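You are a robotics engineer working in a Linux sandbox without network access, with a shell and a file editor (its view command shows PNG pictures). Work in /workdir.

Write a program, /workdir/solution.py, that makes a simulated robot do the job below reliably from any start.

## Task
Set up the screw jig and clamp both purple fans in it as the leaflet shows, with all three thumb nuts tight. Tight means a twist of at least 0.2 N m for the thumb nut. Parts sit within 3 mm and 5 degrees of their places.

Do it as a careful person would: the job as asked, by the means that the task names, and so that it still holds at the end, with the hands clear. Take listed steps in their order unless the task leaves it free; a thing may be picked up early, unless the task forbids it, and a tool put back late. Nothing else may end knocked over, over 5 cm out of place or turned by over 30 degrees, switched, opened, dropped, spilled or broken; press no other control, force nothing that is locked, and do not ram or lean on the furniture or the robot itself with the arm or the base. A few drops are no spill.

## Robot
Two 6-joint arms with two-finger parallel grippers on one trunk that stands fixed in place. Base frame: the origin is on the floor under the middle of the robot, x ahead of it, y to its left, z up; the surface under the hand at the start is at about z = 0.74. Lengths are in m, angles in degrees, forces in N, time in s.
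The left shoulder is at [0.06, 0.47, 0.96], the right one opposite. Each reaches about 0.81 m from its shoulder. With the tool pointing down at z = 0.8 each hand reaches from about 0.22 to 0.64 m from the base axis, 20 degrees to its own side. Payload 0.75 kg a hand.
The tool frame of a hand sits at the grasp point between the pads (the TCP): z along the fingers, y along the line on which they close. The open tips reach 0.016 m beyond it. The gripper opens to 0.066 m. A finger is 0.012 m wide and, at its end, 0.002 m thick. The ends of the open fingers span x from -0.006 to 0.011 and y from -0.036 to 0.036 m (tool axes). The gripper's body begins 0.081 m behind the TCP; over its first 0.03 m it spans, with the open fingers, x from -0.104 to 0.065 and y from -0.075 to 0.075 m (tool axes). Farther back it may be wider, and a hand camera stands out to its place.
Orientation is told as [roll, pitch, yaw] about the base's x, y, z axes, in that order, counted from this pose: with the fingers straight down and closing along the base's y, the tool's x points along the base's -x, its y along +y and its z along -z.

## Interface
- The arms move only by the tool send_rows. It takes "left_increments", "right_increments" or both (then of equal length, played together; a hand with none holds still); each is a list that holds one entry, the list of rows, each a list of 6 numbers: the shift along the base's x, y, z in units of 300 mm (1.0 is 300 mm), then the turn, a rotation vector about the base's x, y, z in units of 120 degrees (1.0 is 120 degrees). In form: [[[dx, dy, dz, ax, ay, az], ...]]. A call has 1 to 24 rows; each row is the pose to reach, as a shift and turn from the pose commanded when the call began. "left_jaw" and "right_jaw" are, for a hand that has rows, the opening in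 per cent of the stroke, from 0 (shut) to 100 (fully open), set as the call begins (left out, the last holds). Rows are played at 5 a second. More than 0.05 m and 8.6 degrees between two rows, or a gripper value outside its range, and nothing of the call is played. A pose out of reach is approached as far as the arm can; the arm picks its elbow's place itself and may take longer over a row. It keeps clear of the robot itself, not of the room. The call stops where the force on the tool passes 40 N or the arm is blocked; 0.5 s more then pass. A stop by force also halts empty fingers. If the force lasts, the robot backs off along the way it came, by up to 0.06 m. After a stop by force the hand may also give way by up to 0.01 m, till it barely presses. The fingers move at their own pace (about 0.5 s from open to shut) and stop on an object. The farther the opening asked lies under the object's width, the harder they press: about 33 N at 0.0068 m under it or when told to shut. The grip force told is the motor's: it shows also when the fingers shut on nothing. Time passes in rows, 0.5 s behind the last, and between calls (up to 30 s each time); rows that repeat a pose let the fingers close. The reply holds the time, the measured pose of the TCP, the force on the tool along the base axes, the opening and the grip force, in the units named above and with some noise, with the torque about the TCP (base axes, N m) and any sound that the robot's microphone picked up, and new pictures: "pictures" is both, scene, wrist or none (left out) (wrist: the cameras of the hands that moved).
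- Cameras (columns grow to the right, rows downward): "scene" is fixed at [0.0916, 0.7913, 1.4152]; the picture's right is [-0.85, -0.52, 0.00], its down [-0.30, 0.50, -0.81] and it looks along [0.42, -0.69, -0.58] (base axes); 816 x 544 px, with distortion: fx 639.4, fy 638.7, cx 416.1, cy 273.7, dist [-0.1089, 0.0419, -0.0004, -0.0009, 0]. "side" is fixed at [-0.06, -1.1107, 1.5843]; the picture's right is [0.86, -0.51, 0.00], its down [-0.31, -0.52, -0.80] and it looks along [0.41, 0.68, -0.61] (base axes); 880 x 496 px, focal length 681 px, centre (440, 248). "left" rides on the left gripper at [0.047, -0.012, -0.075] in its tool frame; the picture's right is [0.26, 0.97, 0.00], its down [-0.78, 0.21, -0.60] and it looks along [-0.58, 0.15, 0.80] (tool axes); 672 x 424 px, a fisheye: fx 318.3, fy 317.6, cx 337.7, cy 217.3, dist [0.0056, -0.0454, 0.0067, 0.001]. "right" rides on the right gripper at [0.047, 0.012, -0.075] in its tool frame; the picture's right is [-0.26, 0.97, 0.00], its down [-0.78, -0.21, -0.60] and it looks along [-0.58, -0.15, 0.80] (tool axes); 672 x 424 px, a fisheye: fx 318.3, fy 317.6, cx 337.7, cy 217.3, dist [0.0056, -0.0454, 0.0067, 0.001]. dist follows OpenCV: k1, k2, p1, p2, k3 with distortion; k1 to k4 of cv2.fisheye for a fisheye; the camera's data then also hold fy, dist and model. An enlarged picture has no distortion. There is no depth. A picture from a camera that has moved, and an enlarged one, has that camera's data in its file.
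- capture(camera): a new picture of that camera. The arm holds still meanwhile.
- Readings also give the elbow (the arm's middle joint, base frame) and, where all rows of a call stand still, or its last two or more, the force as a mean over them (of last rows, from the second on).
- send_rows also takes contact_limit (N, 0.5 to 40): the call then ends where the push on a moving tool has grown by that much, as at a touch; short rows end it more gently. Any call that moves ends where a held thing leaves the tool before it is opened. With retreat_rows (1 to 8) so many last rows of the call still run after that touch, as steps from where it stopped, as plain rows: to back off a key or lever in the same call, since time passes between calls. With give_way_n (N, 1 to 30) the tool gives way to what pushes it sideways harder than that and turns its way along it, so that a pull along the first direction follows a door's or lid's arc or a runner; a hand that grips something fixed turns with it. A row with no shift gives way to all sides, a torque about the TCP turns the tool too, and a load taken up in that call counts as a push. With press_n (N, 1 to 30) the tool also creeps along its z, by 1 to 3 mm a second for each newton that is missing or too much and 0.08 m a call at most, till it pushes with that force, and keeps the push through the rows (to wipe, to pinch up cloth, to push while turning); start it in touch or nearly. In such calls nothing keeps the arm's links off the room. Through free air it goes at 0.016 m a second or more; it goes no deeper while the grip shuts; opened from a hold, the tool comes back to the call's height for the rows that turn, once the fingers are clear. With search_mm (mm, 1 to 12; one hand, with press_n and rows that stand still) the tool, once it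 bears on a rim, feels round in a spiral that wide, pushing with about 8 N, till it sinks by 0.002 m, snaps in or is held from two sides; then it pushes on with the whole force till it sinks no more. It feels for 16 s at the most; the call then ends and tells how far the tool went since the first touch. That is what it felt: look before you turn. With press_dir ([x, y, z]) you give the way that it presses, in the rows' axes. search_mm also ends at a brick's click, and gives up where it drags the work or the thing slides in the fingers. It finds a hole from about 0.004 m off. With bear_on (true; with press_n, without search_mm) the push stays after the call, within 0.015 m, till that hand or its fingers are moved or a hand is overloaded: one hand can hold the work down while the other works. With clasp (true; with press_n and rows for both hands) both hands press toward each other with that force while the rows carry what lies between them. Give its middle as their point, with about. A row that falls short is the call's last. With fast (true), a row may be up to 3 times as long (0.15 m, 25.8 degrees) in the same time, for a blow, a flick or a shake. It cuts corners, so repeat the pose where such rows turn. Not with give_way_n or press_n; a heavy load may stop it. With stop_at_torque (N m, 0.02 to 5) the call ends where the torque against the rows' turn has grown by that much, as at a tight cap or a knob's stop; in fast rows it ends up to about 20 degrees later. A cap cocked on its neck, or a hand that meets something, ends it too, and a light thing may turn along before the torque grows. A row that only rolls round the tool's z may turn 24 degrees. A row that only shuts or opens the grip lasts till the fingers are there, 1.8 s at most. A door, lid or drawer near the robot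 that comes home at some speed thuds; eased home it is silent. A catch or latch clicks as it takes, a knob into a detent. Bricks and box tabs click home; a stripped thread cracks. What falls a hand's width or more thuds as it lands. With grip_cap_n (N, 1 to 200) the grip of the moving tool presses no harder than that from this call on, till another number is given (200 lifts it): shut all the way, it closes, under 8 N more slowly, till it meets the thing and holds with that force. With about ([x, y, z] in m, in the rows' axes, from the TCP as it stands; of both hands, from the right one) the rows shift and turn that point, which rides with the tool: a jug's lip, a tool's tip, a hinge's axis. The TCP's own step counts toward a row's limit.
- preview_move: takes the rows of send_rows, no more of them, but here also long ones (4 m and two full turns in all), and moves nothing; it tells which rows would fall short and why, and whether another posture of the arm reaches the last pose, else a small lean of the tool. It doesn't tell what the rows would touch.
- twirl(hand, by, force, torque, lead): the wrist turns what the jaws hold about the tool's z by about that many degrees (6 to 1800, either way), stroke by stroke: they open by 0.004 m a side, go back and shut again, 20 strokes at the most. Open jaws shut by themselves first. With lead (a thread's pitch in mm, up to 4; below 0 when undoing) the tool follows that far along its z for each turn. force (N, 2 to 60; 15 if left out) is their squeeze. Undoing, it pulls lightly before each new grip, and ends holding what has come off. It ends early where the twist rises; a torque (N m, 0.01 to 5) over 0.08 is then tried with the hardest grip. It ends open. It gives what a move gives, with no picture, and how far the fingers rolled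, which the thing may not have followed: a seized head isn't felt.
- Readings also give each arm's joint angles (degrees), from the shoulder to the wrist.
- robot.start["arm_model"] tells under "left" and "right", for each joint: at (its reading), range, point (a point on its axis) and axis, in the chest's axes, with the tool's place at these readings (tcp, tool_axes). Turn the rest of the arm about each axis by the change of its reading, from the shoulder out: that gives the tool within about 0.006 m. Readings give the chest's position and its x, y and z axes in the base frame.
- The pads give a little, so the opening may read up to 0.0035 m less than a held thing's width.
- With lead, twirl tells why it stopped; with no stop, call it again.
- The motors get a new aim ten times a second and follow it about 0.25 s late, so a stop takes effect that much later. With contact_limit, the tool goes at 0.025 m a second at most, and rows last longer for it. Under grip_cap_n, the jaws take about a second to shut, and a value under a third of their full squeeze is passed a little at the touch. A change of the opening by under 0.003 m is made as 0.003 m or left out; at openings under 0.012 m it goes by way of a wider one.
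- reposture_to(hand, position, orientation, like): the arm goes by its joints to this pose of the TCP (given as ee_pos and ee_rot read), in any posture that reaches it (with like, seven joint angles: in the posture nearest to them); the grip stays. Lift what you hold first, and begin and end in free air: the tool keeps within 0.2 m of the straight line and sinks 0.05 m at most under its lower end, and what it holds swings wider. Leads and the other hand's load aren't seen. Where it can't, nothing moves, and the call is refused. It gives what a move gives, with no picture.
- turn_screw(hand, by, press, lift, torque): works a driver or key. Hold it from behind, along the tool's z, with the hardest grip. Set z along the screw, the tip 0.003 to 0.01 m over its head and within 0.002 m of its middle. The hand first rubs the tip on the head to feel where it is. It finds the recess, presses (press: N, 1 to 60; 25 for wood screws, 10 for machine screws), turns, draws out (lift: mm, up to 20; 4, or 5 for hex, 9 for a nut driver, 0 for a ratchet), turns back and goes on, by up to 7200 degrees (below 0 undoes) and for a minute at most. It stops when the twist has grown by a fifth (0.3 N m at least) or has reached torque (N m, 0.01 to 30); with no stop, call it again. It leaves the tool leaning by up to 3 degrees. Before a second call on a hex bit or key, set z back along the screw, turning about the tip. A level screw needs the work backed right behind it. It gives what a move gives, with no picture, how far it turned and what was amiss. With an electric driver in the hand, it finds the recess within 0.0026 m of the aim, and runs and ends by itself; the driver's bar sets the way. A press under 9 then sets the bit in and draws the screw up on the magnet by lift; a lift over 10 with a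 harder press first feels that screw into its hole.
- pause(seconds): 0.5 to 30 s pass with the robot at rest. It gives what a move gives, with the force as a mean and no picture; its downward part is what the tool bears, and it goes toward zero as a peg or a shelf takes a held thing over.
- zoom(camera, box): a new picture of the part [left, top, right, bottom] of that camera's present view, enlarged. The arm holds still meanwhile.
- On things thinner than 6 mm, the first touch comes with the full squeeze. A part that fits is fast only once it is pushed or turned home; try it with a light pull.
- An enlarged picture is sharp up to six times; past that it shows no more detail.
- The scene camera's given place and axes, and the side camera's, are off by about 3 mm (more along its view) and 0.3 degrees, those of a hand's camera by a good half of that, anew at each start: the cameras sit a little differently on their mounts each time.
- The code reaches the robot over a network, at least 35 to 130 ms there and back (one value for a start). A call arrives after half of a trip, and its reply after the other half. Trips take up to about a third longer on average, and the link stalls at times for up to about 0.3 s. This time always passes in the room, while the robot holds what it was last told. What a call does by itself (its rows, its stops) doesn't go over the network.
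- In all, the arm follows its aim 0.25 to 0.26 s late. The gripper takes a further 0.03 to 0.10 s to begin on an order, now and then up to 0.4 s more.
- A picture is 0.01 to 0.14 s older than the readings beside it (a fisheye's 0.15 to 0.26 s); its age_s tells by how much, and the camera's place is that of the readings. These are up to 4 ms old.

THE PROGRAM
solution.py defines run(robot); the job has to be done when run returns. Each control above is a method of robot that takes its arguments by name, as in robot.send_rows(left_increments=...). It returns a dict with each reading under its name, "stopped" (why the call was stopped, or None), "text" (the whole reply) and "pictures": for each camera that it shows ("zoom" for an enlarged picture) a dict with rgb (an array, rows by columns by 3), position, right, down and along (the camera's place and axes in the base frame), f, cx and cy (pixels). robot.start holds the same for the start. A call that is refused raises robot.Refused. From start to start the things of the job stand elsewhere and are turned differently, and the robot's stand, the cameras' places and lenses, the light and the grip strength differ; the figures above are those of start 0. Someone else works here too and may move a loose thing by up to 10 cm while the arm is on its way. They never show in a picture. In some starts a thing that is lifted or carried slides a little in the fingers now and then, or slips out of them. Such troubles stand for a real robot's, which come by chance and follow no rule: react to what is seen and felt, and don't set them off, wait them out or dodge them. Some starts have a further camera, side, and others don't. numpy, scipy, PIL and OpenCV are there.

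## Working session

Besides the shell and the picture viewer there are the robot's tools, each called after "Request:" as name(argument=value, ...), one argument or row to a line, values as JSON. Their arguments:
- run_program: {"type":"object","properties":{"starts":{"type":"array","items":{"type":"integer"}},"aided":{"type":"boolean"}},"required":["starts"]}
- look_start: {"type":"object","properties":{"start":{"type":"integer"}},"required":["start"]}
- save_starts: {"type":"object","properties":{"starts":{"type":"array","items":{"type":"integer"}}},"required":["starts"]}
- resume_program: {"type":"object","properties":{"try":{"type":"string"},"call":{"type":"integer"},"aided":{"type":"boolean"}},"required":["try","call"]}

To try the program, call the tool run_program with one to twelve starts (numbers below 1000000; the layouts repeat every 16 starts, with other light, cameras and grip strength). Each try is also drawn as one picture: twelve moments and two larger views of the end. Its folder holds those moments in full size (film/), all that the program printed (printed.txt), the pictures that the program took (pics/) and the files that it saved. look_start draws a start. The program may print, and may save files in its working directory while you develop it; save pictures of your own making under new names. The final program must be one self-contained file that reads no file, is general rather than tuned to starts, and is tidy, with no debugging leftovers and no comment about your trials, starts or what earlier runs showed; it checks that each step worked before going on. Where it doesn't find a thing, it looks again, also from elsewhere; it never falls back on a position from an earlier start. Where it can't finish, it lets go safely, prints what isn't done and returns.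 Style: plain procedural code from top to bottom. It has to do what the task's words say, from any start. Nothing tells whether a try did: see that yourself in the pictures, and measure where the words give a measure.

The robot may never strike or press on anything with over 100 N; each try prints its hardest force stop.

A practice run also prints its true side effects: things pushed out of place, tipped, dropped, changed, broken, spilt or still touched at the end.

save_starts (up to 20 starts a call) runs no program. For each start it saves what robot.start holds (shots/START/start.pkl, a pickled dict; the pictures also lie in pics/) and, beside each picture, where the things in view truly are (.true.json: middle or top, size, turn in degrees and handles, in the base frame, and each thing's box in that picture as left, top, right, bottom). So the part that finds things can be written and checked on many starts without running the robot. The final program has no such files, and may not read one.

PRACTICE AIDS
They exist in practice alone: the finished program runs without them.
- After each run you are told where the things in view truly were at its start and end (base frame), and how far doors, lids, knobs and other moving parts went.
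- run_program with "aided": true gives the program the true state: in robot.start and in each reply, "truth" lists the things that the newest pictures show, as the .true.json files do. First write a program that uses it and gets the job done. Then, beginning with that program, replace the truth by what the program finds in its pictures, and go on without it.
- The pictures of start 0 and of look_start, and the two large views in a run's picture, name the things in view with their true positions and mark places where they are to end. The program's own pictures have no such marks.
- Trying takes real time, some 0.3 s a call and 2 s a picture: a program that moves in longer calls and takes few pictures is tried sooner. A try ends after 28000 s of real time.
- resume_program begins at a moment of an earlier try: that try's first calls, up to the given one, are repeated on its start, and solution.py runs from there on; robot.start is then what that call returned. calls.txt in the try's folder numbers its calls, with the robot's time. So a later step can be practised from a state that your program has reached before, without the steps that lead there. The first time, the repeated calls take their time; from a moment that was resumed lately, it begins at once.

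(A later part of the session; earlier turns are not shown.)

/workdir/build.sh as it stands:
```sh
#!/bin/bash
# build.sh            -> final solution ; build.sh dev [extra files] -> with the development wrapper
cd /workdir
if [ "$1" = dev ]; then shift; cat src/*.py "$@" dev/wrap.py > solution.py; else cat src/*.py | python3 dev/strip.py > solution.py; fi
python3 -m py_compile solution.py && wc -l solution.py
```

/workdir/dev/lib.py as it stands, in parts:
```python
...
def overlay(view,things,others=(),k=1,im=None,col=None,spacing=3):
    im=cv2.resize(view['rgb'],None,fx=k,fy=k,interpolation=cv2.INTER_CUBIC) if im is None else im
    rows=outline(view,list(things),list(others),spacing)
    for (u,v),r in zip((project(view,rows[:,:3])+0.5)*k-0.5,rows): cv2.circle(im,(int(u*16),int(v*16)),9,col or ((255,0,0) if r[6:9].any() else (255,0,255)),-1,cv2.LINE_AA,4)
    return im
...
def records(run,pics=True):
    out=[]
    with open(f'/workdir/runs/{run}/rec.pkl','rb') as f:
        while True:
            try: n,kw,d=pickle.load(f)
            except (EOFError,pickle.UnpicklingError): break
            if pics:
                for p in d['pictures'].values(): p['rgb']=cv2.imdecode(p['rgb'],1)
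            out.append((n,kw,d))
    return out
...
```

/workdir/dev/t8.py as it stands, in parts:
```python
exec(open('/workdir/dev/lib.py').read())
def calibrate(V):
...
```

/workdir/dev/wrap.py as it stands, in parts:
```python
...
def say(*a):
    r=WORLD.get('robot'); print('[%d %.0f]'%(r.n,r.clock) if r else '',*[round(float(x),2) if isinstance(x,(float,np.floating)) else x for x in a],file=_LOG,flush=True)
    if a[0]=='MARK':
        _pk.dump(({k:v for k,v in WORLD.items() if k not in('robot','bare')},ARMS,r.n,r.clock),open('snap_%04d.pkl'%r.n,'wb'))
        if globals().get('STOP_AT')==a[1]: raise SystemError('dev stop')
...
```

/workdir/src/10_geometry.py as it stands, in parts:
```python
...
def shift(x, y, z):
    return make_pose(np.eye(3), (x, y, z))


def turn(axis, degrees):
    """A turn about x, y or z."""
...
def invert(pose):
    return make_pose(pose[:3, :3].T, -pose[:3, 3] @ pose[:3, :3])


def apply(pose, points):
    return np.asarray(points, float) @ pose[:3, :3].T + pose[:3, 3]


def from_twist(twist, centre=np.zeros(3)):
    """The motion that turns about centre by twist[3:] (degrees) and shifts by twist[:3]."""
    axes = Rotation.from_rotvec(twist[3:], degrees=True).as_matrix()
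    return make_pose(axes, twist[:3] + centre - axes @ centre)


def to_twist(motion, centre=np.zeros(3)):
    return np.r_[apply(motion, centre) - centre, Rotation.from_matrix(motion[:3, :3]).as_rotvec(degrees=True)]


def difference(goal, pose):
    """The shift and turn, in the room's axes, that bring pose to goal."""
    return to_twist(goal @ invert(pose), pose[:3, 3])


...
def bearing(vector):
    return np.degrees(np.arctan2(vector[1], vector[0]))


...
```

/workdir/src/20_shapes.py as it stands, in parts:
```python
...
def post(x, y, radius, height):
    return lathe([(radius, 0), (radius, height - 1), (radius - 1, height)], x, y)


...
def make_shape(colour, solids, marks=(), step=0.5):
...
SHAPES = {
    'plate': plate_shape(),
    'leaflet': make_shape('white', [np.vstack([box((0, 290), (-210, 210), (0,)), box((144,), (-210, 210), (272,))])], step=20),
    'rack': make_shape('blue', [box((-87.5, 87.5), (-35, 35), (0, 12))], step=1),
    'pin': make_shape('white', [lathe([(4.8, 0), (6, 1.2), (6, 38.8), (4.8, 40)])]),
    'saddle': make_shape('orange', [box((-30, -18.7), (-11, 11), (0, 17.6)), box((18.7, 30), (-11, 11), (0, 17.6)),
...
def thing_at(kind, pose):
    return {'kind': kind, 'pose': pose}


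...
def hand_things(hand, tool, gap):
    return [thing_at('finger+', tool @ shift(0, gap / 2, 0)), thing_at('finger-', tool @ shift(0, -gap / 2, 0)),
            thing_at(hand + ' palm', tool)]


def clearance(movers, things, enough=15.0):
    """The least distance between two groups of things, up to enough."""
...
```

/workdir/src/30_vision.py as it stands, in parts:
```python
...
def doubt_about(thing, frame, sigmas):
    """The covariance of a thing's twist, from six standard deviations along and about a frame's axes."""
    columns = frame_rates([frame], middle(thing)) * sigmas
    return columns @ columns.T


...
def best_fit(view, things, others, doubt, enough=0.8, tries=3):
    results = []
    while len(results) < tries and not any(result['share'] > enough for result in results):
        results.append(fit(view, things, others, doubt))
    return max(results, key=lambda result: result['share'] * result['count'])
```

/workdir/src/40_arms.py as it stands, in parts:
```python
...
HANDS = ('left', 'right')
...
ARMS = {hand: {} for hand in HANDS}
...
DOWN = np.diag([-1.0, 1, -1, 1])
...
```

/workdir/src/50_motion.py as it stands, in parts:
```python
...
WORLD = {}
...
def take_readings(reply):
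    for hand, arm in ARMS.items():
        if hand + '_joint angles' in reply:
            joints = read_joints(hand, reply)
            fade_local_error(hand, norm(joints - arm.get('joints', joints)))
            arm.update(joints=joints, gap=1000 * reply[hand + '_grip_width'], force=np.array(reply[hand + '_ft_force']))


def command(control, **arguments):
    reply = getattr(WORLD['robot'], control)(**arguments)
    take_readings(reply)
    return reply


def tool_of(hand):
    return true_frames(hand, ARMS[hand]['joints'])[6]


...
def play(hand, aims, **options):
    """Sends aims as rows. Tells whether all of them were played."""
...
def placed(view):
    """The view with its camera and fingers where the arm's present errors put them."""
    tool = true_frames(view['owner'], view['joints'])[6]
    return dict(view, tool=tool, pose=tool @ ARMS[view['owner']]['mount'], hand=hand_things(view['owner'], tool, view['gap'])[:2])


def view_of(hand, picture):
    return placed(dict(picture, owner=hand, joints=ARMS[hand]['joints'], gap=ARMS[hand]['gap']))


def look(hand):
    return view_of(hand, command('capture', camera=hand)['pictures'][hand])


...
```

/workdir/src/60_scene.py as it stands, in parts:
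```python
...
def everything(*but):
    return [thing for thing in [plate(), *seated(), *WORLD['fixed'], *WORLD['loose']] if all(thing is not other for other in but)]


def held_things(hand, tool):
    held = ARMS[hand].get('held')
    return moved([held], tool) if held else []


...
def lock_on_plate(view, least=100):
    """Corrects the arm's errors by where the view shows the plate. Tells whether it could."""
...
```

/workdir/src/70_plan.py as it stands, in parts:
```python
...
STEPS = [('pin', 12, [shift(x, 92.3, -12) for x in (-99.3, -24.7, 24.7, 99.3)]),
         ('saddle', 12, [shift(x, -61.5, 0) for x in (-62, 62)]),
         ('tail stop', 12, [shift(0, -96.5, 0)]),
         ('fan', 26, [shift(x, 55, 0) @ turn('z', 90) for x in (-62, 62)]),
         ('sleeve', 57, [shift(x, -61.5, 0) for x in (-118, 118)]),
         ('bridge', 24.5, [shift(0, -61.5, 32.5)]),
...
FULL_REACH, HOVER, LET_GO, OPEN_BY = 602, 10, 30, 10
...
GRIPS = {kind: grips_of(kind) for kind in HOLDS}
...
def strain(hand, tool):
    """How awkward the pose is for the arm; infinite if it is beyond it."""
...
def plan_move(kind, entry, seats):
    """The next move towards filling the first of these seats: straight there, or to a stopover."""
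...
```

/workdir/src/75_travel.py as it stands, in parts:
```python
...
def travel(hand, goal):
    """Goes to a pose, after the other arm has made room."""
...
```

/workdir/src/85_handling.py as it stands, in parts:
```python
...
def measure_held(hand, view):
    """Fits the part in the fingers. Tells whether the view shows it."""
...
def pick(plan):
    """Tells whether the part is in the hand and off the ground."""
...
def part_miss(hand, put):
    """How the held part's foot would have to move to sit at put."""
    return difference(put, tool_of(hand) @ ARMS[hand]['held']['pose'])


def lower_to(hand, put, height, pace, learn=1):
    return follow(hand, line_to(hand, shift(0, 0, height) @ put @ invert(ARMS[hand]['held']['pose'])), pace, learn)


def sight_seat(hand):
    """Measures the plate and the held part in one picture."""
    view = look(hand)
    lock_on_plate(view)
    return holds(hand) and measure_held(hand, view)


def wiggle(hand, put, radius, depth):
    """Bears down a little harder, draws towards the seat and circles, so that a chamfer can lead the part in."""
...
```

```bash
cd /workdir && cat > dev/sum.py <<'EOF'
import sys,re,glob
# one token per move: kind hand lean w<wiggles> t<attempts> and oddities
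for d in sorted(glob.glob('/workdir/runs/%s*'%sys.argv[1])):
    L=open(d+'/log.txt').read().split('\n'); out=[]; cur=None
    num=lambda l:[float(x) for x in re.findall(r'-?\d+\.?\d*',l[l.index(']')+1:])]
    for l in L:
        if 'MARK' in l: cur=[l.split()[0][1:]+':'+l.split('MARK ')[1][:4],0,[]]; out.append(cur)
        if cur is None: continue
        if ' plan ' in l and '[' in l: v=num(l); cur[0]+=('L' if 'left' in l else 'R')+'%d'%abs(v[5])+('' if 'True' in l else '>')
        elif ' slide ' in l: cur[1]+=num(l)[0]>0
        elif ' held ' in l:
            v=num(l)
            if v[0]<.7 or max(map(abs,v[2:5]))>4 or max(map(abs,v[5:8]))>4: cur[2].append('held%.2f/%.0fmm/%.0fd'%(v[0],max(map(abs,v[2:5])),max(map(abs,v[5:8]))))
        elif ' check ' in l:
            v=num(l)
            if v[0]<.65 or v[2]>2: cur[2].append('check%.2f/%.1f'%(v[0],v[2]))
        elif ' locate ' in l and (num(l)[0]<.7): cur[2].append('loc%.2f'%num(l)[0])
        elif 'home False' in l: cur[2].append('nothome')
        elif 'STOPPED' in l: cur[2].append('STOP('+l.split('): ')[-1][:28]+')')
        elif 'seeking' in l: cur[2].append('seek')
        elif '  way' in l and max(num(l))<-3: cur[2].append('way%.0f'%max(num(l)))
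        elif 'FAILED' in l or 'Error' in l or 'NOTE' in l: cur[2].append(l[l.find(']')+1:].strip()[:50])
    brief=len(sys.argv)>2
    print(d.split('/')[-1],L[-2][:70],'|',' '.join(c[0]+('w%d'%c[1] if c[1] else '')+(str(c[2]).replace("'","") if c[2] else '') for c in out if not brief or c[2] or c[1]>3))
EOF
python3 dev/sum.py 014; grep -v "  way\|settle" runs/014_start3/log.txt | tail -n 52 | head -n 32 | cut -c1-110; grep -v "  way" runs/014_start4/log.txt | tail -n 22 | head -n 9 | cut -c1-140
```

```text
[119 209]   held 0.95 63 [ 0.1  0.  -0.  -0.   0.7  0.1]
[120 211]   near [  0.2   3.4 -12.1   0.5  -0.8   0.4]
[121 212]   near [ -1.3   2.4 -13.8   0.2  -0.2   0.3]
[122 213]   near [ -1.5   2.4 -13.7   0.2  -0.1   0.3]
[123 214]   slide 0 [ -3.4   0.6 -12.1  -0.3   0.3   0.3] [-2.8 -9.4  7.7]
[124 218]   slide 1 [ -4.7  -0.3 -12.3  -0.8   1.1  -0.3] [ 1.5 -5.7  7.1]
[125 222]   slide 2 [ -2.8   1.6 -12.   -0.9   1.3   0.5] [ 0.  -6.5  8.6]
[126 226]   slide 3 [ -2.    2.  -11.9  -0.6   1.2   0.1] [-1.9 -9.7  9.7]
[127 230]   slide 4 [ -2.1   2.2 -12.   -0.7   1.2   0.4] [-0.7 -8.3  7.3]
[129 231]   held 0.86 64 [-0.7 -0.2  1.   0.2 -0.3 -0.1]
[129 231]   home False [ -3.5   1.5 -12.3  -0.8   1.6   0.5] 12.3
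[132 234]   lock right True 0.89 482 1.73 [ 0.7 -0.   0.1  0.3  0.3  0.1]
[132 234]   held 0.96 101 [ 0.8  0.2 -0.9 -0.2  2.5  0.1]
[133 235]   near [ -0.9  -5.2 -23.7  -0.6   0.5  -0.4]
[134 236]   near [ -1.7  -5.6 -24.   -1.2   1.   -0.3]
[135 238]   near [ -1.6  -4.7 -23.9  -0.1   1.7  -1. ]
[136 240]   slide 0 [ -2.5  -5.1 -23.7  -1.    1.4  -0.4] [-4.6  0.6 16.3]
[137 244]   slide 1 [ -2.5  -3.5 -24.6  -1.2   1.9  -0.2] [ 5.9  6.7 14. ]
[138 248]   slide 2 [ -1.8  -1.1 -25.3  -1.4   2.2   0.1] [ 2.6  3.2 16.4]
[139 252]   slide 3 [  0.5   7.3 -10.1  -0.9   0.8   1. ] [-3.8 -2.7 15.6]
[140 254]   slide 0 [  1.5   9.5 -10.1  -0.5   0.7   1.3] [-4.9 -5.3 17.2]
[141 258]   slide 1 [ -3.2   2.7 -10.5  -0.7   1.    0.1] [-1.  -1.9 11.8]
[142 262]   slide 2 [-2.8  2.  -9.9 -0.9  1.1  0.5] [-2.1 -2.8 12.6]
[143 266]   slide 3 [-1.4  2.9 -9.4 -0.8  1.1  0.2] [-3.3 -4.8 16.2]
[144 270]   slide 4 [-1.2  3.  -8.9 -0.7  1.   0.2] [-3.8 -6.7 17.5]
[146 270]   held 1.0 54 [-2.9  0.1  0.5 -0.1 -2.5  0.2]
[146 270]   home False [ -3.7   1.7 -11.4  -2.7   3.4   0.6] 11.37
[149 273]   lock right True 0.86 561 1.16 [ 0.2  0.2 -0.   0.   0.3 -0.1]
[149 273]   held 0.87 41 [-0.3 -0.   0.3 -0.  -0.9  0.1]
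[150 275]   near [ -0.6   3.2 -12.2   0.4  -0.6   0.5]
[151 276]   near [ -1.    3.  -12.3   0.3  -0.4   0.7]
[152 277]   near [ -1.3   2.7 -12.1   0.3  -0.1   0.4]
[499 826]   seeking bush [380 300 740] 0
[502 831]   lock left False 0.91 258 0.76 [ 0.3  0.2 -0.5 -0.   0.2  0. ]
[502 831]   noticed bush [553.2 364.8 747.5]
[502 831]   plan left 11.32 True [12.   0.  24.1  0.  45.   0. ] [562.5 367.6 747.5] [451.1 -56.3 791. ]
[507 844]   locate 0.58 53 0.84 1.0 [-0.6 -0.4 -1.  -0.   0.1  2.6]
[509 847]   settle [-0.3  0.7 -0.6  0.   0.4 -0.2]
[510 849]   settle [-0.8  1.1  1.4 -0.1  0.1  0.3]
[511 850]   gripped 13.3 [-1.5  0.7  1.6 -0.1  0.1  0.3]
[513 852]   held 0.42 29 [-7.3  0.1  2.8 -0.  11.1  0.1]Traceback (most recent call last):
  File "/workdir/dev/sum.py", line 13, in <module>
    if v[0]<.7 or max(map(abs,v[2:5]))>4 or max(map(abs,v[5:8]))>4: cur[2].append('held%.2f/%.0fmm/%.0fd'%(v[0],max(map(abs,v[2:5])),max(map(abs,v[5:8]))))
                  ~~~^^^^^^^^^^^^^^^^^
ValueError: max() iterable argument is empty
```

```bash
cd /workdir && sed -i "s/elif ' held ' in l:/elif '   held ' in l:/" dev/sum.py && python3 dev/sum.py 014; grep -v "  way\|settle" runs/014_start4/log.txt | grep -B14 -A3 "STOPPED" | cut -c1-170 | tail -n 19; cat > dev/pics.py <<'EOF'
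exec(open('/workdir/dev/lib.py').read())
# pics.py run:call ... -> v/a.png (nearest picture at or before the call, with the believed things drawn)
ims=[]; cache={}
for a in sys.argv[1:]:
    run,n=a.split(':'); run=glob.glob('/workdir/runs/'+run.replace('_','_start'))[0].split('/')[-1]
    if run not in cache: cache={run:records(run,False)}
    R=cache[run]; first=int(open(f'/workdir/runs/{run}/log.txt').read()[1:12].split()[0]) if 'RESUMED' in open(f'/workdir/runs/{run}/log.txt').readline() else 0
    i=min(int(n)-first,len(R)-1)
    while not R[i][2]['pictures']: i-=1
    h=R[i][1]['camera']; p=dict(R[i][2]['pictures'][h]); p['rgb']=cv2.imdecode(p['rgb'],1)
    W,A=R[i][2]['state']; WORLD.update(W); [ARMS[k].update(A[k]) for k in HANDS]; take_readings(R[i][2]); v=view_of(h,p)
    im=overlay(v,everything()+held_things(h,v['tool']),spacing=7)[:,50:-50].copy(); cv2.putText(im,'%s %d'%(run,i+first),(5,15),0,.5,(255,255,0)); ims.append(im)
if len(ims)%2 and len(ims)>1: ims.append(ims[0]*0)
cv2.imwrite('/workdir/v/a.png',(np.vstack([np.hstack(ims[i:i+2]) for i in range(0,len(ims),2)]) if len(ims)>1 else ims[0])[:,:,::-1])
EOF
python3 dev/pics.py 014_3:119 014_3:129 014_4:507 014_4:513
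```

```text
014_start0 [493 805] real 1152.47 cpu 82.87 MB 173 | 43:pinR30 70:pinR45w3 95:pinL40 120:pinL30 143:saddR30w3 171:saddR0 192:tailR10w1 216:fanL19w1 241:fanL20[held0.68/1mm/0d, STOP(the held thing left the tool), FAILED while holding 0.0, seek, seek] 259:fanL20w2[loc0.63, held0.73/4mm/8d, held0.69/2mm/2d] 285:sleeR40w1 312:sleeR0 337:bridR20w4[nothome] 370:bushL30 396:bushL30 421:bushL10 443:bushL10w3[held0.98/3mm/6d] 468:clamR30w1 493:nut
014_start3 [162 297] real 415.93 cpu 28.79 MB 171 | 41:pinR40 65:pinR45w3 90:pinR55w22[nothome, nothome, nothome, nothome, FAILED while holding 10.6, "raise RuntimeError(stuck with  + kind)", RuntimeError: stuck with pin]
014_start4 [514 852] real 1185.5 cpu 102.62 MB 172 | 44:pinL40 67:pinL30w1 91:pinL10w1 113:pinL0w1 135:saddR40 157:saddR10w1 178:tailR20w3 205:fanL0>[loc0.67, held0.59/1mm/2d, held0.60/0mm/0d, held0.59/1mm/1d, check0.61/2.8] 229:fanR39w1[held0.68/3mm/1d, held0.67/1mm/1d, held0.69/1mm/2d] 260:fanL0[loc0.61, held0.57/2mm/2d, held0.60/1mm/1d, held0.58/1mm/1d, check0.60/1.2] 288:sleeR40w1 314:sleeR10[way-5] 337:bridR30w5 367:bushL0> 389:bushR40w1 414:bushL0> 436:bushR30 460:bushL30 472:bushL30[loc0.00] 476:bushL30w1 499:bushL45[seek, loc0.58, held0.42/7mm/11d, FAILED while holding 13.3, "raise RuntimeError(stuck with  + kind)", RuntimeError: stuck with bush]
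014_start8 [182 280] real 375.22 cpu 30.63 MB 172 | 38:pinL40w3[held0.98/2mm/6d] 63:pinR30w4 92:pinL20 115:pinL50w1 138:saddR10 161:saddR0 182:tail["raise RuntimeError(no plan for  + kind)", RuntimeError: no plan for tail stop]
```

View /workdir/v/a.png

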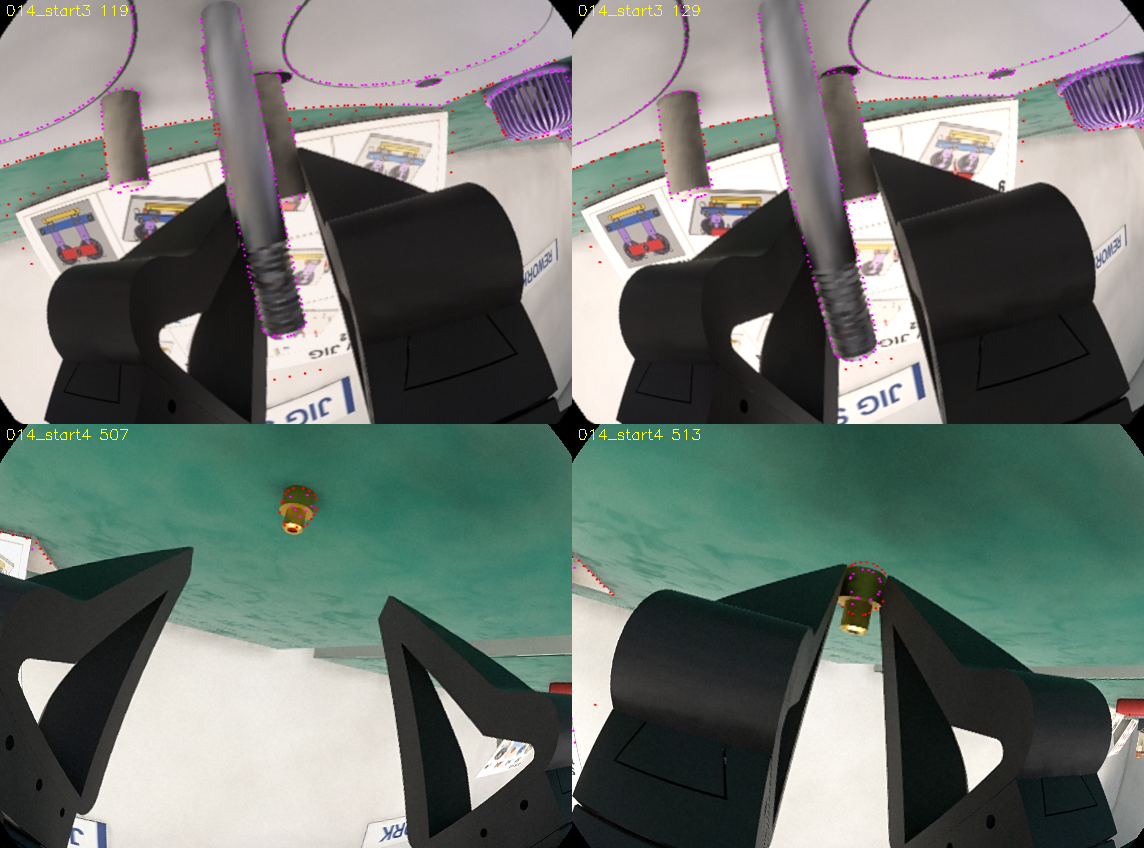

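```bash
cd /workdir && sed -n '/^\[460 /,/^\[482 /p' runs/014_start4/log.txt | grep -v "way\|near" | cut -c1-130 | tail -n 16; sed -n '/^\[241 /,/^\[262 /p' runs/014_start0/log.txt | cut -c1-130 | tail -n 14;  grep "noticed bush" runs/014_start4/log.txt; python3 dev/pics.py 014_4:463 014_4:476 014_0:250 014_0:262
```

```text
[460 766]   lock right True 0.92 252 0.32 [ 0.1 -0.2 -0.1  0.   0.   0. ]
[460 766]   check bush 0.89 93 0.94 (np.float64(0.7881773399014779), np.float64(0.9195402298850575))
[460 766] MARK bush
[460 766]   plan left 3.69 True [ -1.1   0.   29.6   0.  -30.    0. ] [555.1 452.8 740. ] [472.  -58.3 791. ]
[465 777]   locate 0.95 90 0.92 1.0 [-0.8  1.5  0.1  0.1 -0.   0. ]
[467 780]   settle [-1.8 -0.2 -0.9 -0.5  0.8  0.4]
[468 782]   settle [-0.1  0.1  0.6 -0.2  0.5 -0. ]
[469 783]   gripped 0.0 [-0.7 -0.3  0.9 -0.4  0.4 -0.1]
[472 788] MARK bush
[472 788]   plan left 3.69 True [ -1.1   0.   29.6   0.  -30.    0. ] [554.4 454.2 740. ] [472.  -58.3 791. ]
[476 792]   locate 0.0 0 0.0 1.0 [0. 0. 0. 0. 0. 0.]
[476 792] MARK bush
[476 792]   plan left 3.82 True [ -1.1   0.   29.6   0.  -30.    0. ] [307.8 280.9 740. ] [472.  -58.3 791. ]
[480 799]   locate 0.98 92 0.9 1.0 [ 0.2 -0.9 -0.2  0.  -0.  -0. ]
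[482 802]   settle [-0.4  1.  -1.9  0.3  0.1  0.1]
[482 789]   lock right True 0.96 122 1.0 [ 0.2  0.9  0.4  0.1  0.1 -0.1]
[482 789]   held 0.93 330 [-0.3 -0.   0.4  0.2  0.  -0.1]
[483 790]   near [ -0.8   1.1 -30.5   0.4  -0.1  -0.1]
[484 792]   slide 0 [ -4.3  -1.8 -33.4  -0.4   1.   -0.1] [ 3.9  2.4 -0.2]
[485 796]   slide 1 [  0.3  -0.5 -21.1  -0.2   0.3   0.1] [ 3.6  2.7 -1.4]
[486 798]   slide 0 [  0.6   0.5 -13.   -0.1  -0.    0.7] [-6.7 -2.5 -1.2]
[487 799]   slide 0 [ 0.3  0.1  0.3 -0.  -0.   0.6] [-9.6 -6.2  2.8]
[489 800]   held 0.91 310 [-0.1  0.1 -0.3 -0.2 -0.4  0.1]
[489 800]   home True [-0.6 -0.9  0.4 -0.2 -0.4  0.1] 0.93
[493 805]   lock right False 0.53 157 1.25 [ 0.3  1.4 -0.1  0.1  0.  -0.1]
[493 805]   check clamp bar 0.97 354 1.47 (np.float64(0.934487021013597), np.float64(0.9789603960396039))
[493 805] MARK nut
[493 805] dev stop
[493 805] real 1152.47 cpu 82.87 MB 173
[44 76]   noticed bush [514.9 429.4 749.8]
[44 76]   noticed bush [442.3 424.7 749.8]
[44 76]   noticed bush [555.1 452.8 749.8]
[72 128]   noticed bush [307.8 280.9 749.8]
[502 831]   noticed bush [553.2 364.8 747.5]
```

View /workdir/v/a.png

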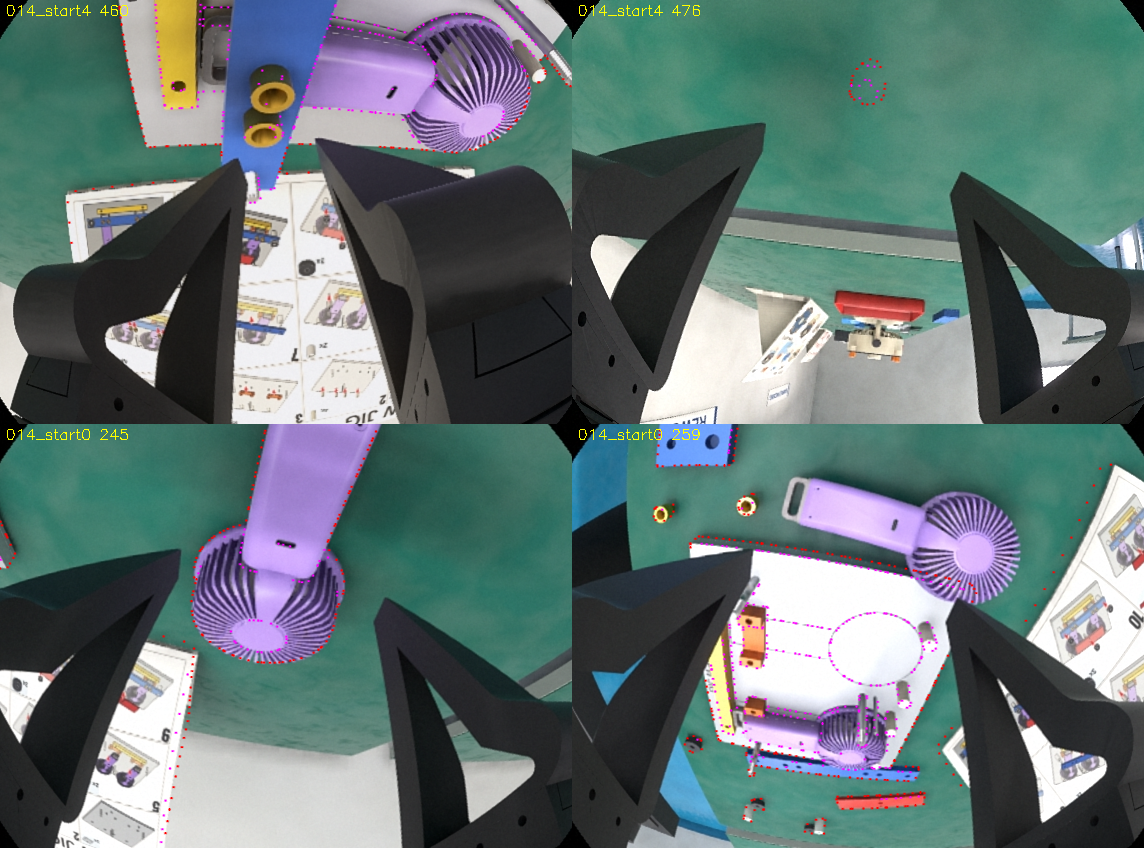

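```bash
cd /workdir
python3 - <<'EOF'
exec(open('/workdir/dev/lib.py').read())
R=records('014_start3',False); h='right'
W,A=R[129][2]['state']; WORLD.update(W); [ARMS[k].update(A[k]) for k in HANDS]
SHAPES['stud']=make_shape('white',[post(0,55,4,64.7)]); SHAPES['rod']=make_shape('white',[post(0,69,2,49.5)])
def rm(tool,gap): return [[round(float(clearance([f],[thing_at(k,WORLD['plate'])])),1) for f in hand_things(h,tool,gap)] for k in ('stud','rod')]
for i in (119,121,123,126,133,137,139,150):
    take_readings(R[i][2]); t=tool_of(h); print(i,rm(t,10.6),ARMS[h]['joints'].round(),bearing(t[:3,2]).round())
seat=WORLD['plate']@shift(-24.7,92.3,-12)
for g in GRIPS['pin']:
    l=round(np.degrees(np.arctan2(-g['pose'][2,0],-g['pose'][2,2])))
    if l in (45,50,55) and g['cost']!=8:
        o=[]
        for yaw in range(30,50,3):
            t=shift(*seat[:3,3])@turn('z',yaw)@g['pose']; o.append('%d:%.1f/%.1f/%.0f'%(yaw,np.min(rm(t,11)),np.min(rm(shift(0,0,16)@t,11)),min(99,strain(h,t))))
        print(l,g['pose'][2,3].round(),*o)
EOF
```

```text
119 [[6.0, 5.6, 15.0], [13.3, -0.3, 15.0]] [ 40.  65. -38. -58.   8.  63.] 30.0
121 [[6.1, 5.4, 15.0], [13.5, -0.4, 15.0]] [ 40.  65. -40. -44.  11.  49.] 30.0
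123 [[6.8, 5.3, 15.0], [14.1, -0.5, 15.0]] [ 40.  65. -40. -46.  10.  51.] 30.0
126 [[6.0, 5.5, 15.0], [13.4, -0.4, 15.0]] [ 40.  65. -38. -57.   8.  61.] 30.0
133 [[11.9, 0.1, 15.0], [15.0, -0.6, 15.0]] [ 40.  64. -37. -63.   8.  68.] 31.0
137 [[9.9, 1.9, 15.0], [15.0, -0.8, 15.0]] [ 40.  63. -36. -83.   7.  88.] 31.0
139 [[2.6, 7.9, 15.0], [9.9, 2.1, 15.0]] [ 40.  63. -33. -93.   7.  99.] 30.0
150 [[5.8, 5.4, 15.0], [13.0, -0.5, 15.0]] [ 40.  65. -40. -38.  12.  43.] 30.0
45 38.0 30:-2.2/-1.6/99 33:-0.5/-0.3/99 36:1.1/1.1/99 39:2.2/2.3/99 42:-0.0/-0.0/99 45:-2.3/-2.3/99 48:-4.5/-4.4/99
50 37.0 30:-2.3/-2.4/5 33:-0.8/-0.8/4 36:1.0/1.0/4 39:2.2/2.1/4 42:-0.1/-0.1/5 45:-2.4/-2.4/5 48:-4.4/-4.5/7
55 37.0 30:-2.4/-2.5/99 33:-0.9/-0.9/99 36:0.8/0.8/99 39:2.0/2.1/99 42:-0.2/-0.2/99 45:-2.5/-2.5/4 48:-4.5/-4.5/4
45 45.0 30:-2.1/3.7/99 33:-0.5/4.1/99 36:1.0/4.3/99 39:2.3/2.3/99 42:0.0/0.0/99 45:-2.3/-2.3/99 48:-4.4/-3.1/99
50 44.0 30:-2.4/0.9/4 33:-0.8/1.3/3 36:1.0/1.8/3 39:2.1/2.2/3 42:-0.1/-0.1/3 45:-2.4/-2.4/4 48:-4.5/-4.3/5
55 44.0 30:-2.5/-1.6/3 33:-0.9/-0.9/99 36:0.8/0.8/99 39:2.1/2.0/99 42:-0.2/-0.2/99 45:-2.5/-2.5/3 48:-4.5/-4.2/3
```

```bash
cd /workdir && cat > dev/x5.py <<'EOF'
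def txt(r): return ' | '.join(l for l in r['text'].split('\n') if not l.startswith(('left','right','chest','clock')))[:330]
def assemble():
    kind,entry,seats=STEPS[-1]
    plan=plan_move(kind,entry,[seats[1]]); say('plan',plan['hand'],to_twist(plan['grip']['pose']@DOWN)); say(pick(plan))
    hand,put=plan['hand'],plan['put']; arm=ARMS[hand]
    travel(hand, shift(0, 0, entry + HOVER) @ put @ invert(arm['held']['pose'])); sight_seat(hand)
    for height in (4,3): lower_to(hand, put, entry + height, 5); say('N near',part_miss(hand,put))
    lower_to(hand,put,entry-6,3,0); say('N touch',part_miss(hand,put),arm['force'])
    for k in (2,3):
        wiggle(hand,put,k,2); say('N wiggle',part_miss(hand,put),arm['force'])
    measure_held(hand,look(hand)); say('N',part_miss(hand,put))
    for k in range(2):
        c=apply(arm['aim']@invert(tool_of(hand)),put[:3,3])
        play(hand,[from_twist(np.array([0,0,0,0,0,-7.5*i]),c)@arm['aim'] for i in range(1,9)]); say('N turned',part_miss(hand,put),arm['force'],WORLD['robot'].last[hand+'_wrist_torque'],txt(WORLD['robot'].last))
    for k in range(5):
        r=command('twirl',hand=hand,by=1080 if k else 360,lead=1.25,force=20,torque=0.3); say('N twirl',part_miss(hand,put),arm['force'],arm['gap'],arm['joints'],txt(r))
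        v=look(hand); part=thing_at('nut',shift(0,0,-part_miss(hand,put)[2])@put); lock_on_plate(v); v=placed(v)
        res=best_fit(v,[part],everything(),doubt_about(part,put,(1,1,5,1,1,0))); say('N seen',res['share'],res['count'],difference(res['motion']@part['pose'],put))
EOF
./build.sh dev dev/x5.py
```

```text
1697 solution.py
```

Request:
resume_program(
  try="014_start0",
  call=493,
)

```text
start 0: the program ran to its end; ended at 906 s after 31 calls; force stops 0; side effects: jg nut is still touched; picture: runs/015_start0/film.png
truly, at the start (base frame, m): jig plate middle [0.495, 0.0, 0.781], turned -90.0 degrees; locating pin middle [0.548, 0.468, 0.76], turned 149.0 degrees; guide bush middle [0.34, 0.17, 0.75], turned 151.0 degrees; locating pin middle [0.314, 0.029, 0.76], turned -155.0 degrees; guide bush middle [0.425, 0.279, 0.75], turned 39.0 degrees; locating pin middle [0.593, 0.438, 0.76], turned 56.0 degrees; guide bush middle [0.302, 0.292, 0.75], turned 91.0 degrees; locating pin middle [0.342, 0.08, 0.76], turned -16.0 degrees; guide bush middle [0.422, 0.181, 0.75], turned -6.0 degrees; handle saddle middle [0.311, -0.113, 0.749], turned 21.0 degrees; purple hand fan middle [0.56, 0.241, 0.761], turned -91.0 degrees; spacer sleeve middle [0.39, -0.437, 0.756], turned -13.0 degrees; handle saddle middle [0.347, -0.495, 0.749], turned 120.0 degrees; purple hand fan middle [0.55, 0.36, 0.761], turned -90.0 degrees; spacer sleeve middle [0.546, -0.443, 0.756], turned 153.0 degrees; tail stop middle [0.449, -0.306, 0.75], turned -5.0 degrees
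truly, at the end (base frame, m): jig plate middle [0.495, -0.001, 0.781], turned -90.0 degrees; locating pin middle [0.587, 0.099, 0.766], turned 90.0 degrees; guide bush middle [0.433, 0.051, 0.801], turned 124.0 degrees; locating pin middle [0.587, -0.025, 0.766], turned -92.0 degrees; guide bush middle [0.433, -0.052, 0.801], turned -98.0 degrees; guide bush middle [0.433, 0.072, 0.801], turned 32.0 degrees; locating pin middle [0.587, -0.1, 0.766], turned -57.0 degrees; guide bush middle [0.434, -0.073, 0.801], turned -76.0 degrees; handle saddle middle [0.433, -0.062, 0.767], turned 90.0 degrees; purple hand fan middle [0.501, -0.062, 0.779], turned -90.0 degrees; spacer sleeve middle [0.434, -0.119, 0.774], turned 40.0 degrees; handle saddle middle [0.433, 0.061, 0.767], turned 90.0 degrees; purple hand fan middle [0.503, 0.061, 0.779], turned -89.0 degrees; spacer sleeve middle [0.433, 0.117, 0.774], turned -66.0 degrees; tail stop middle [0.398, -0.001, 0.768], turned 90.0 degrees; guide bridge middle [0.433, -0.001, 0.795], turned 90.0 degrees
```

```bash
cd /workdir && grep  "N \|plan\|grip\|held\|locate" runs/015_start0/log.txt | cut -c1-420; python3 dev/pics.py 015_0:512 015_0:524
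```

```text
[493 805] plan right [ 3.4  0.  23.   0.   0.   0. ]
[497 812]   locate 0.85 99 0.96 1.0 [-1.5 -0.7 -1.1  0.   0.  -0. ]
[502 820]   gripped 26.2 [-0.6 -0.3  0.8  0.1  0.3  0.3]
[504 821]   held 0.68 99 [ 0.3 -0.4  0.3  1.   0.1 -0.1]
[506 824]   held 0.67 100 [-0.1 -0.1  0.3  0.2  0.1 -0. ]
[507 826] N near [  0.2   0.2 -17.8   0.3  -0.3   0.1]
[508 827] N near [  0.3   0.3 -16.5   0.3  -0.3   0. ]
[509 829] N touch [-0.1 -0.1 -8.3  0.4 -0.4  0.1] [-1.8 -1.9  0.7]
[510 833] N wiggle [-0.4  0.4 -5.2  0.4 -0.4 -0. ] [-1.3 -1.   6.8]
[511 837] N wiggle [-0.4  0.3 -5.1  0.3 -0.4 -0. ] [-6.6 -6.   5.1]
[512 837]   held 0.75 109 [-0.2 -0.   0.7  0.2  0.2  0. ]
[512 837] N [-0.5  0.2 -4.3  0.6 -0.4 -0. ]
[513 840] N turned [-1.5  0.8 -3.8 -1.3  0.5 59.3] [ 0.3  0.  12.3] [-0.56, 0.28, 0.06] 
[514 842] N turned [ -1.2   1.5  -3.   -3.9   1.1 119.7] [3.1 1.9 9.9] [-0.16, 0.65, 0.02] 
[515 896] STOPPED twirl the grip shut on nothing
[515 896] N twirl [  -4.5   -3.9  -15.1    5.8    4.3 -149.4] [ 2.4  1.6 -0.1] 0.0 [  43.6   37.5  -13.4   -1.8   63.6 -145.5] fingers rolled: 89.0 | strokes: 3 | stopped: the grip shut on nothing
[516 896] N seen 0.72 49 [ 0.1 -0.5  6.8  0.1  0.  -0. ]
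[517 898] N twirl [  -4.6   -4.2  -14.6    5.8    4.4 -149.4] [2.1 1.  1.4] 0.0 [  43.6   37.5  -13.3   -1.9   63.5 -145.5] fingers rolled: 0.0 | strokes: 0 | stopped: the jaws are shut, and hold nothing
[518 898] N seen 0.69 50 [ 0.1 -0.5  6.8  0.2  0.  -0. ]
[519 901] N twirl [  -4.6   -4.   -14.4    5.8    4.3 -149.4] [0.4 0.5 0.7] 0.0 [  43.6   37.5  -13.3   -1.9   63.5 -145.5] fingers rolled: 0.0 | strokes: 0 | stopped: the jaws are shut, and hold nothing
[520 901] N seen 0.68 47 [ 0.1 -0.4  6.3  0.2  0.  -0. ]
[521 904] N twirl [  -4.6   -4.   -14.2    5.8    4.3 -149.4] [ 1.3 -0.1  0.8] 0.0 [  43.6   37.5  -13.3   -1.9   63.5 -145.5] fingers rolled: 0.0 | strokes: 0 | stopped: the jaws are shut, and hold nothing
[522 904] N seen 0.7 49 [ 0.1 -0.4  6.2  0.2 -0.  -0. ]
[523 906] N twirl [  -4.6   -4.   -14.2    5.8    4.4 -149.4] [-0.4  0.4  1.8] 0.0 [  43.6   37.5  -13.3   -1.9   63.5 -145.5] fingers rolled: 0.0 | strokes: 0 | stopped: the jaws are shut, and hold nothing
[524 906] N seen 0.66 45 [ 0.1 -0.4  6.2  0.1 -0.1 -0. ]
```

View /workdir/v/a.png

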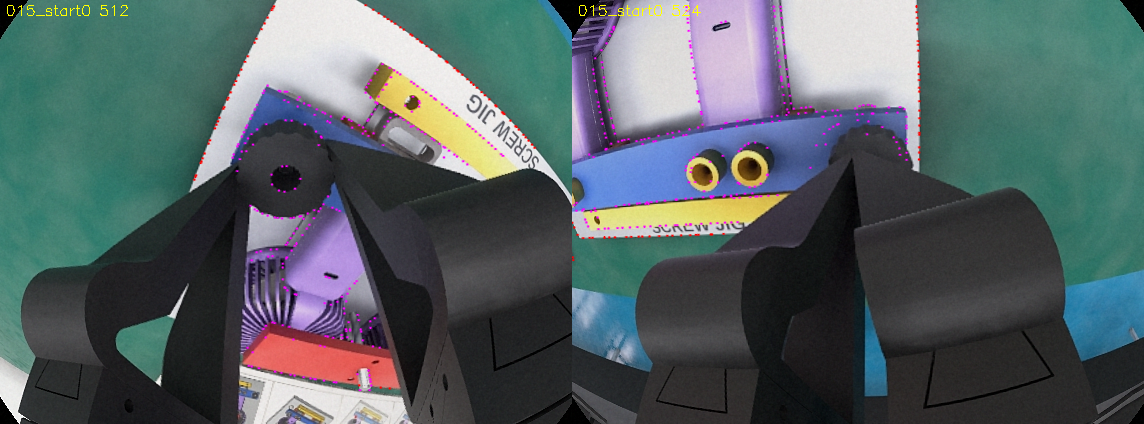

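```bash
cd /workdir && wc -l src/*.py && ls dev
```

```text
   81 src/10_geometry.py
  200 src/20_shapes.py
  228 src/30_vision.py
  141 src/40_arms.py
  137 src/50_motion.py
  217 src/60_scene.py
  213 src/70_plan.py
   72 src/75_travel.py
   55 src/80_survey.py
  256 src/85_handling.py
   40 src/95_run.py
 1640 total
base.py
cache_011_start14.pkl
cache_011_start18.pkl
cache_011_start3.pkl
cache_011_start4.pkl
cache_011_start6.pkl
cache_011_start8.pkl
cam.py
dim.py
e2.py
e3.py
e4.py
e5.py
e8.py
kin.py
lib.py
m1.py
m10.py
m11.py
m12.pkl
m12.py
m13.pkl
m13.py
m14.pkl
m14.py
m2.pkl
m2.py
m3.py
m4.py
m5.py
m6.py
m7.py
m8.py
m9.py
pics.py
stop.py
sum.py
t1.py
t10.py
t11.py
t12.py
t2.py
t3.py
t4.py
t5.pkl
t5.py
t6.py
t7.py
t8.py
t9.py
util.py
vis0.py
wrap.py
x1.py
x2.py
x3.py
x4.py
x5.py
```

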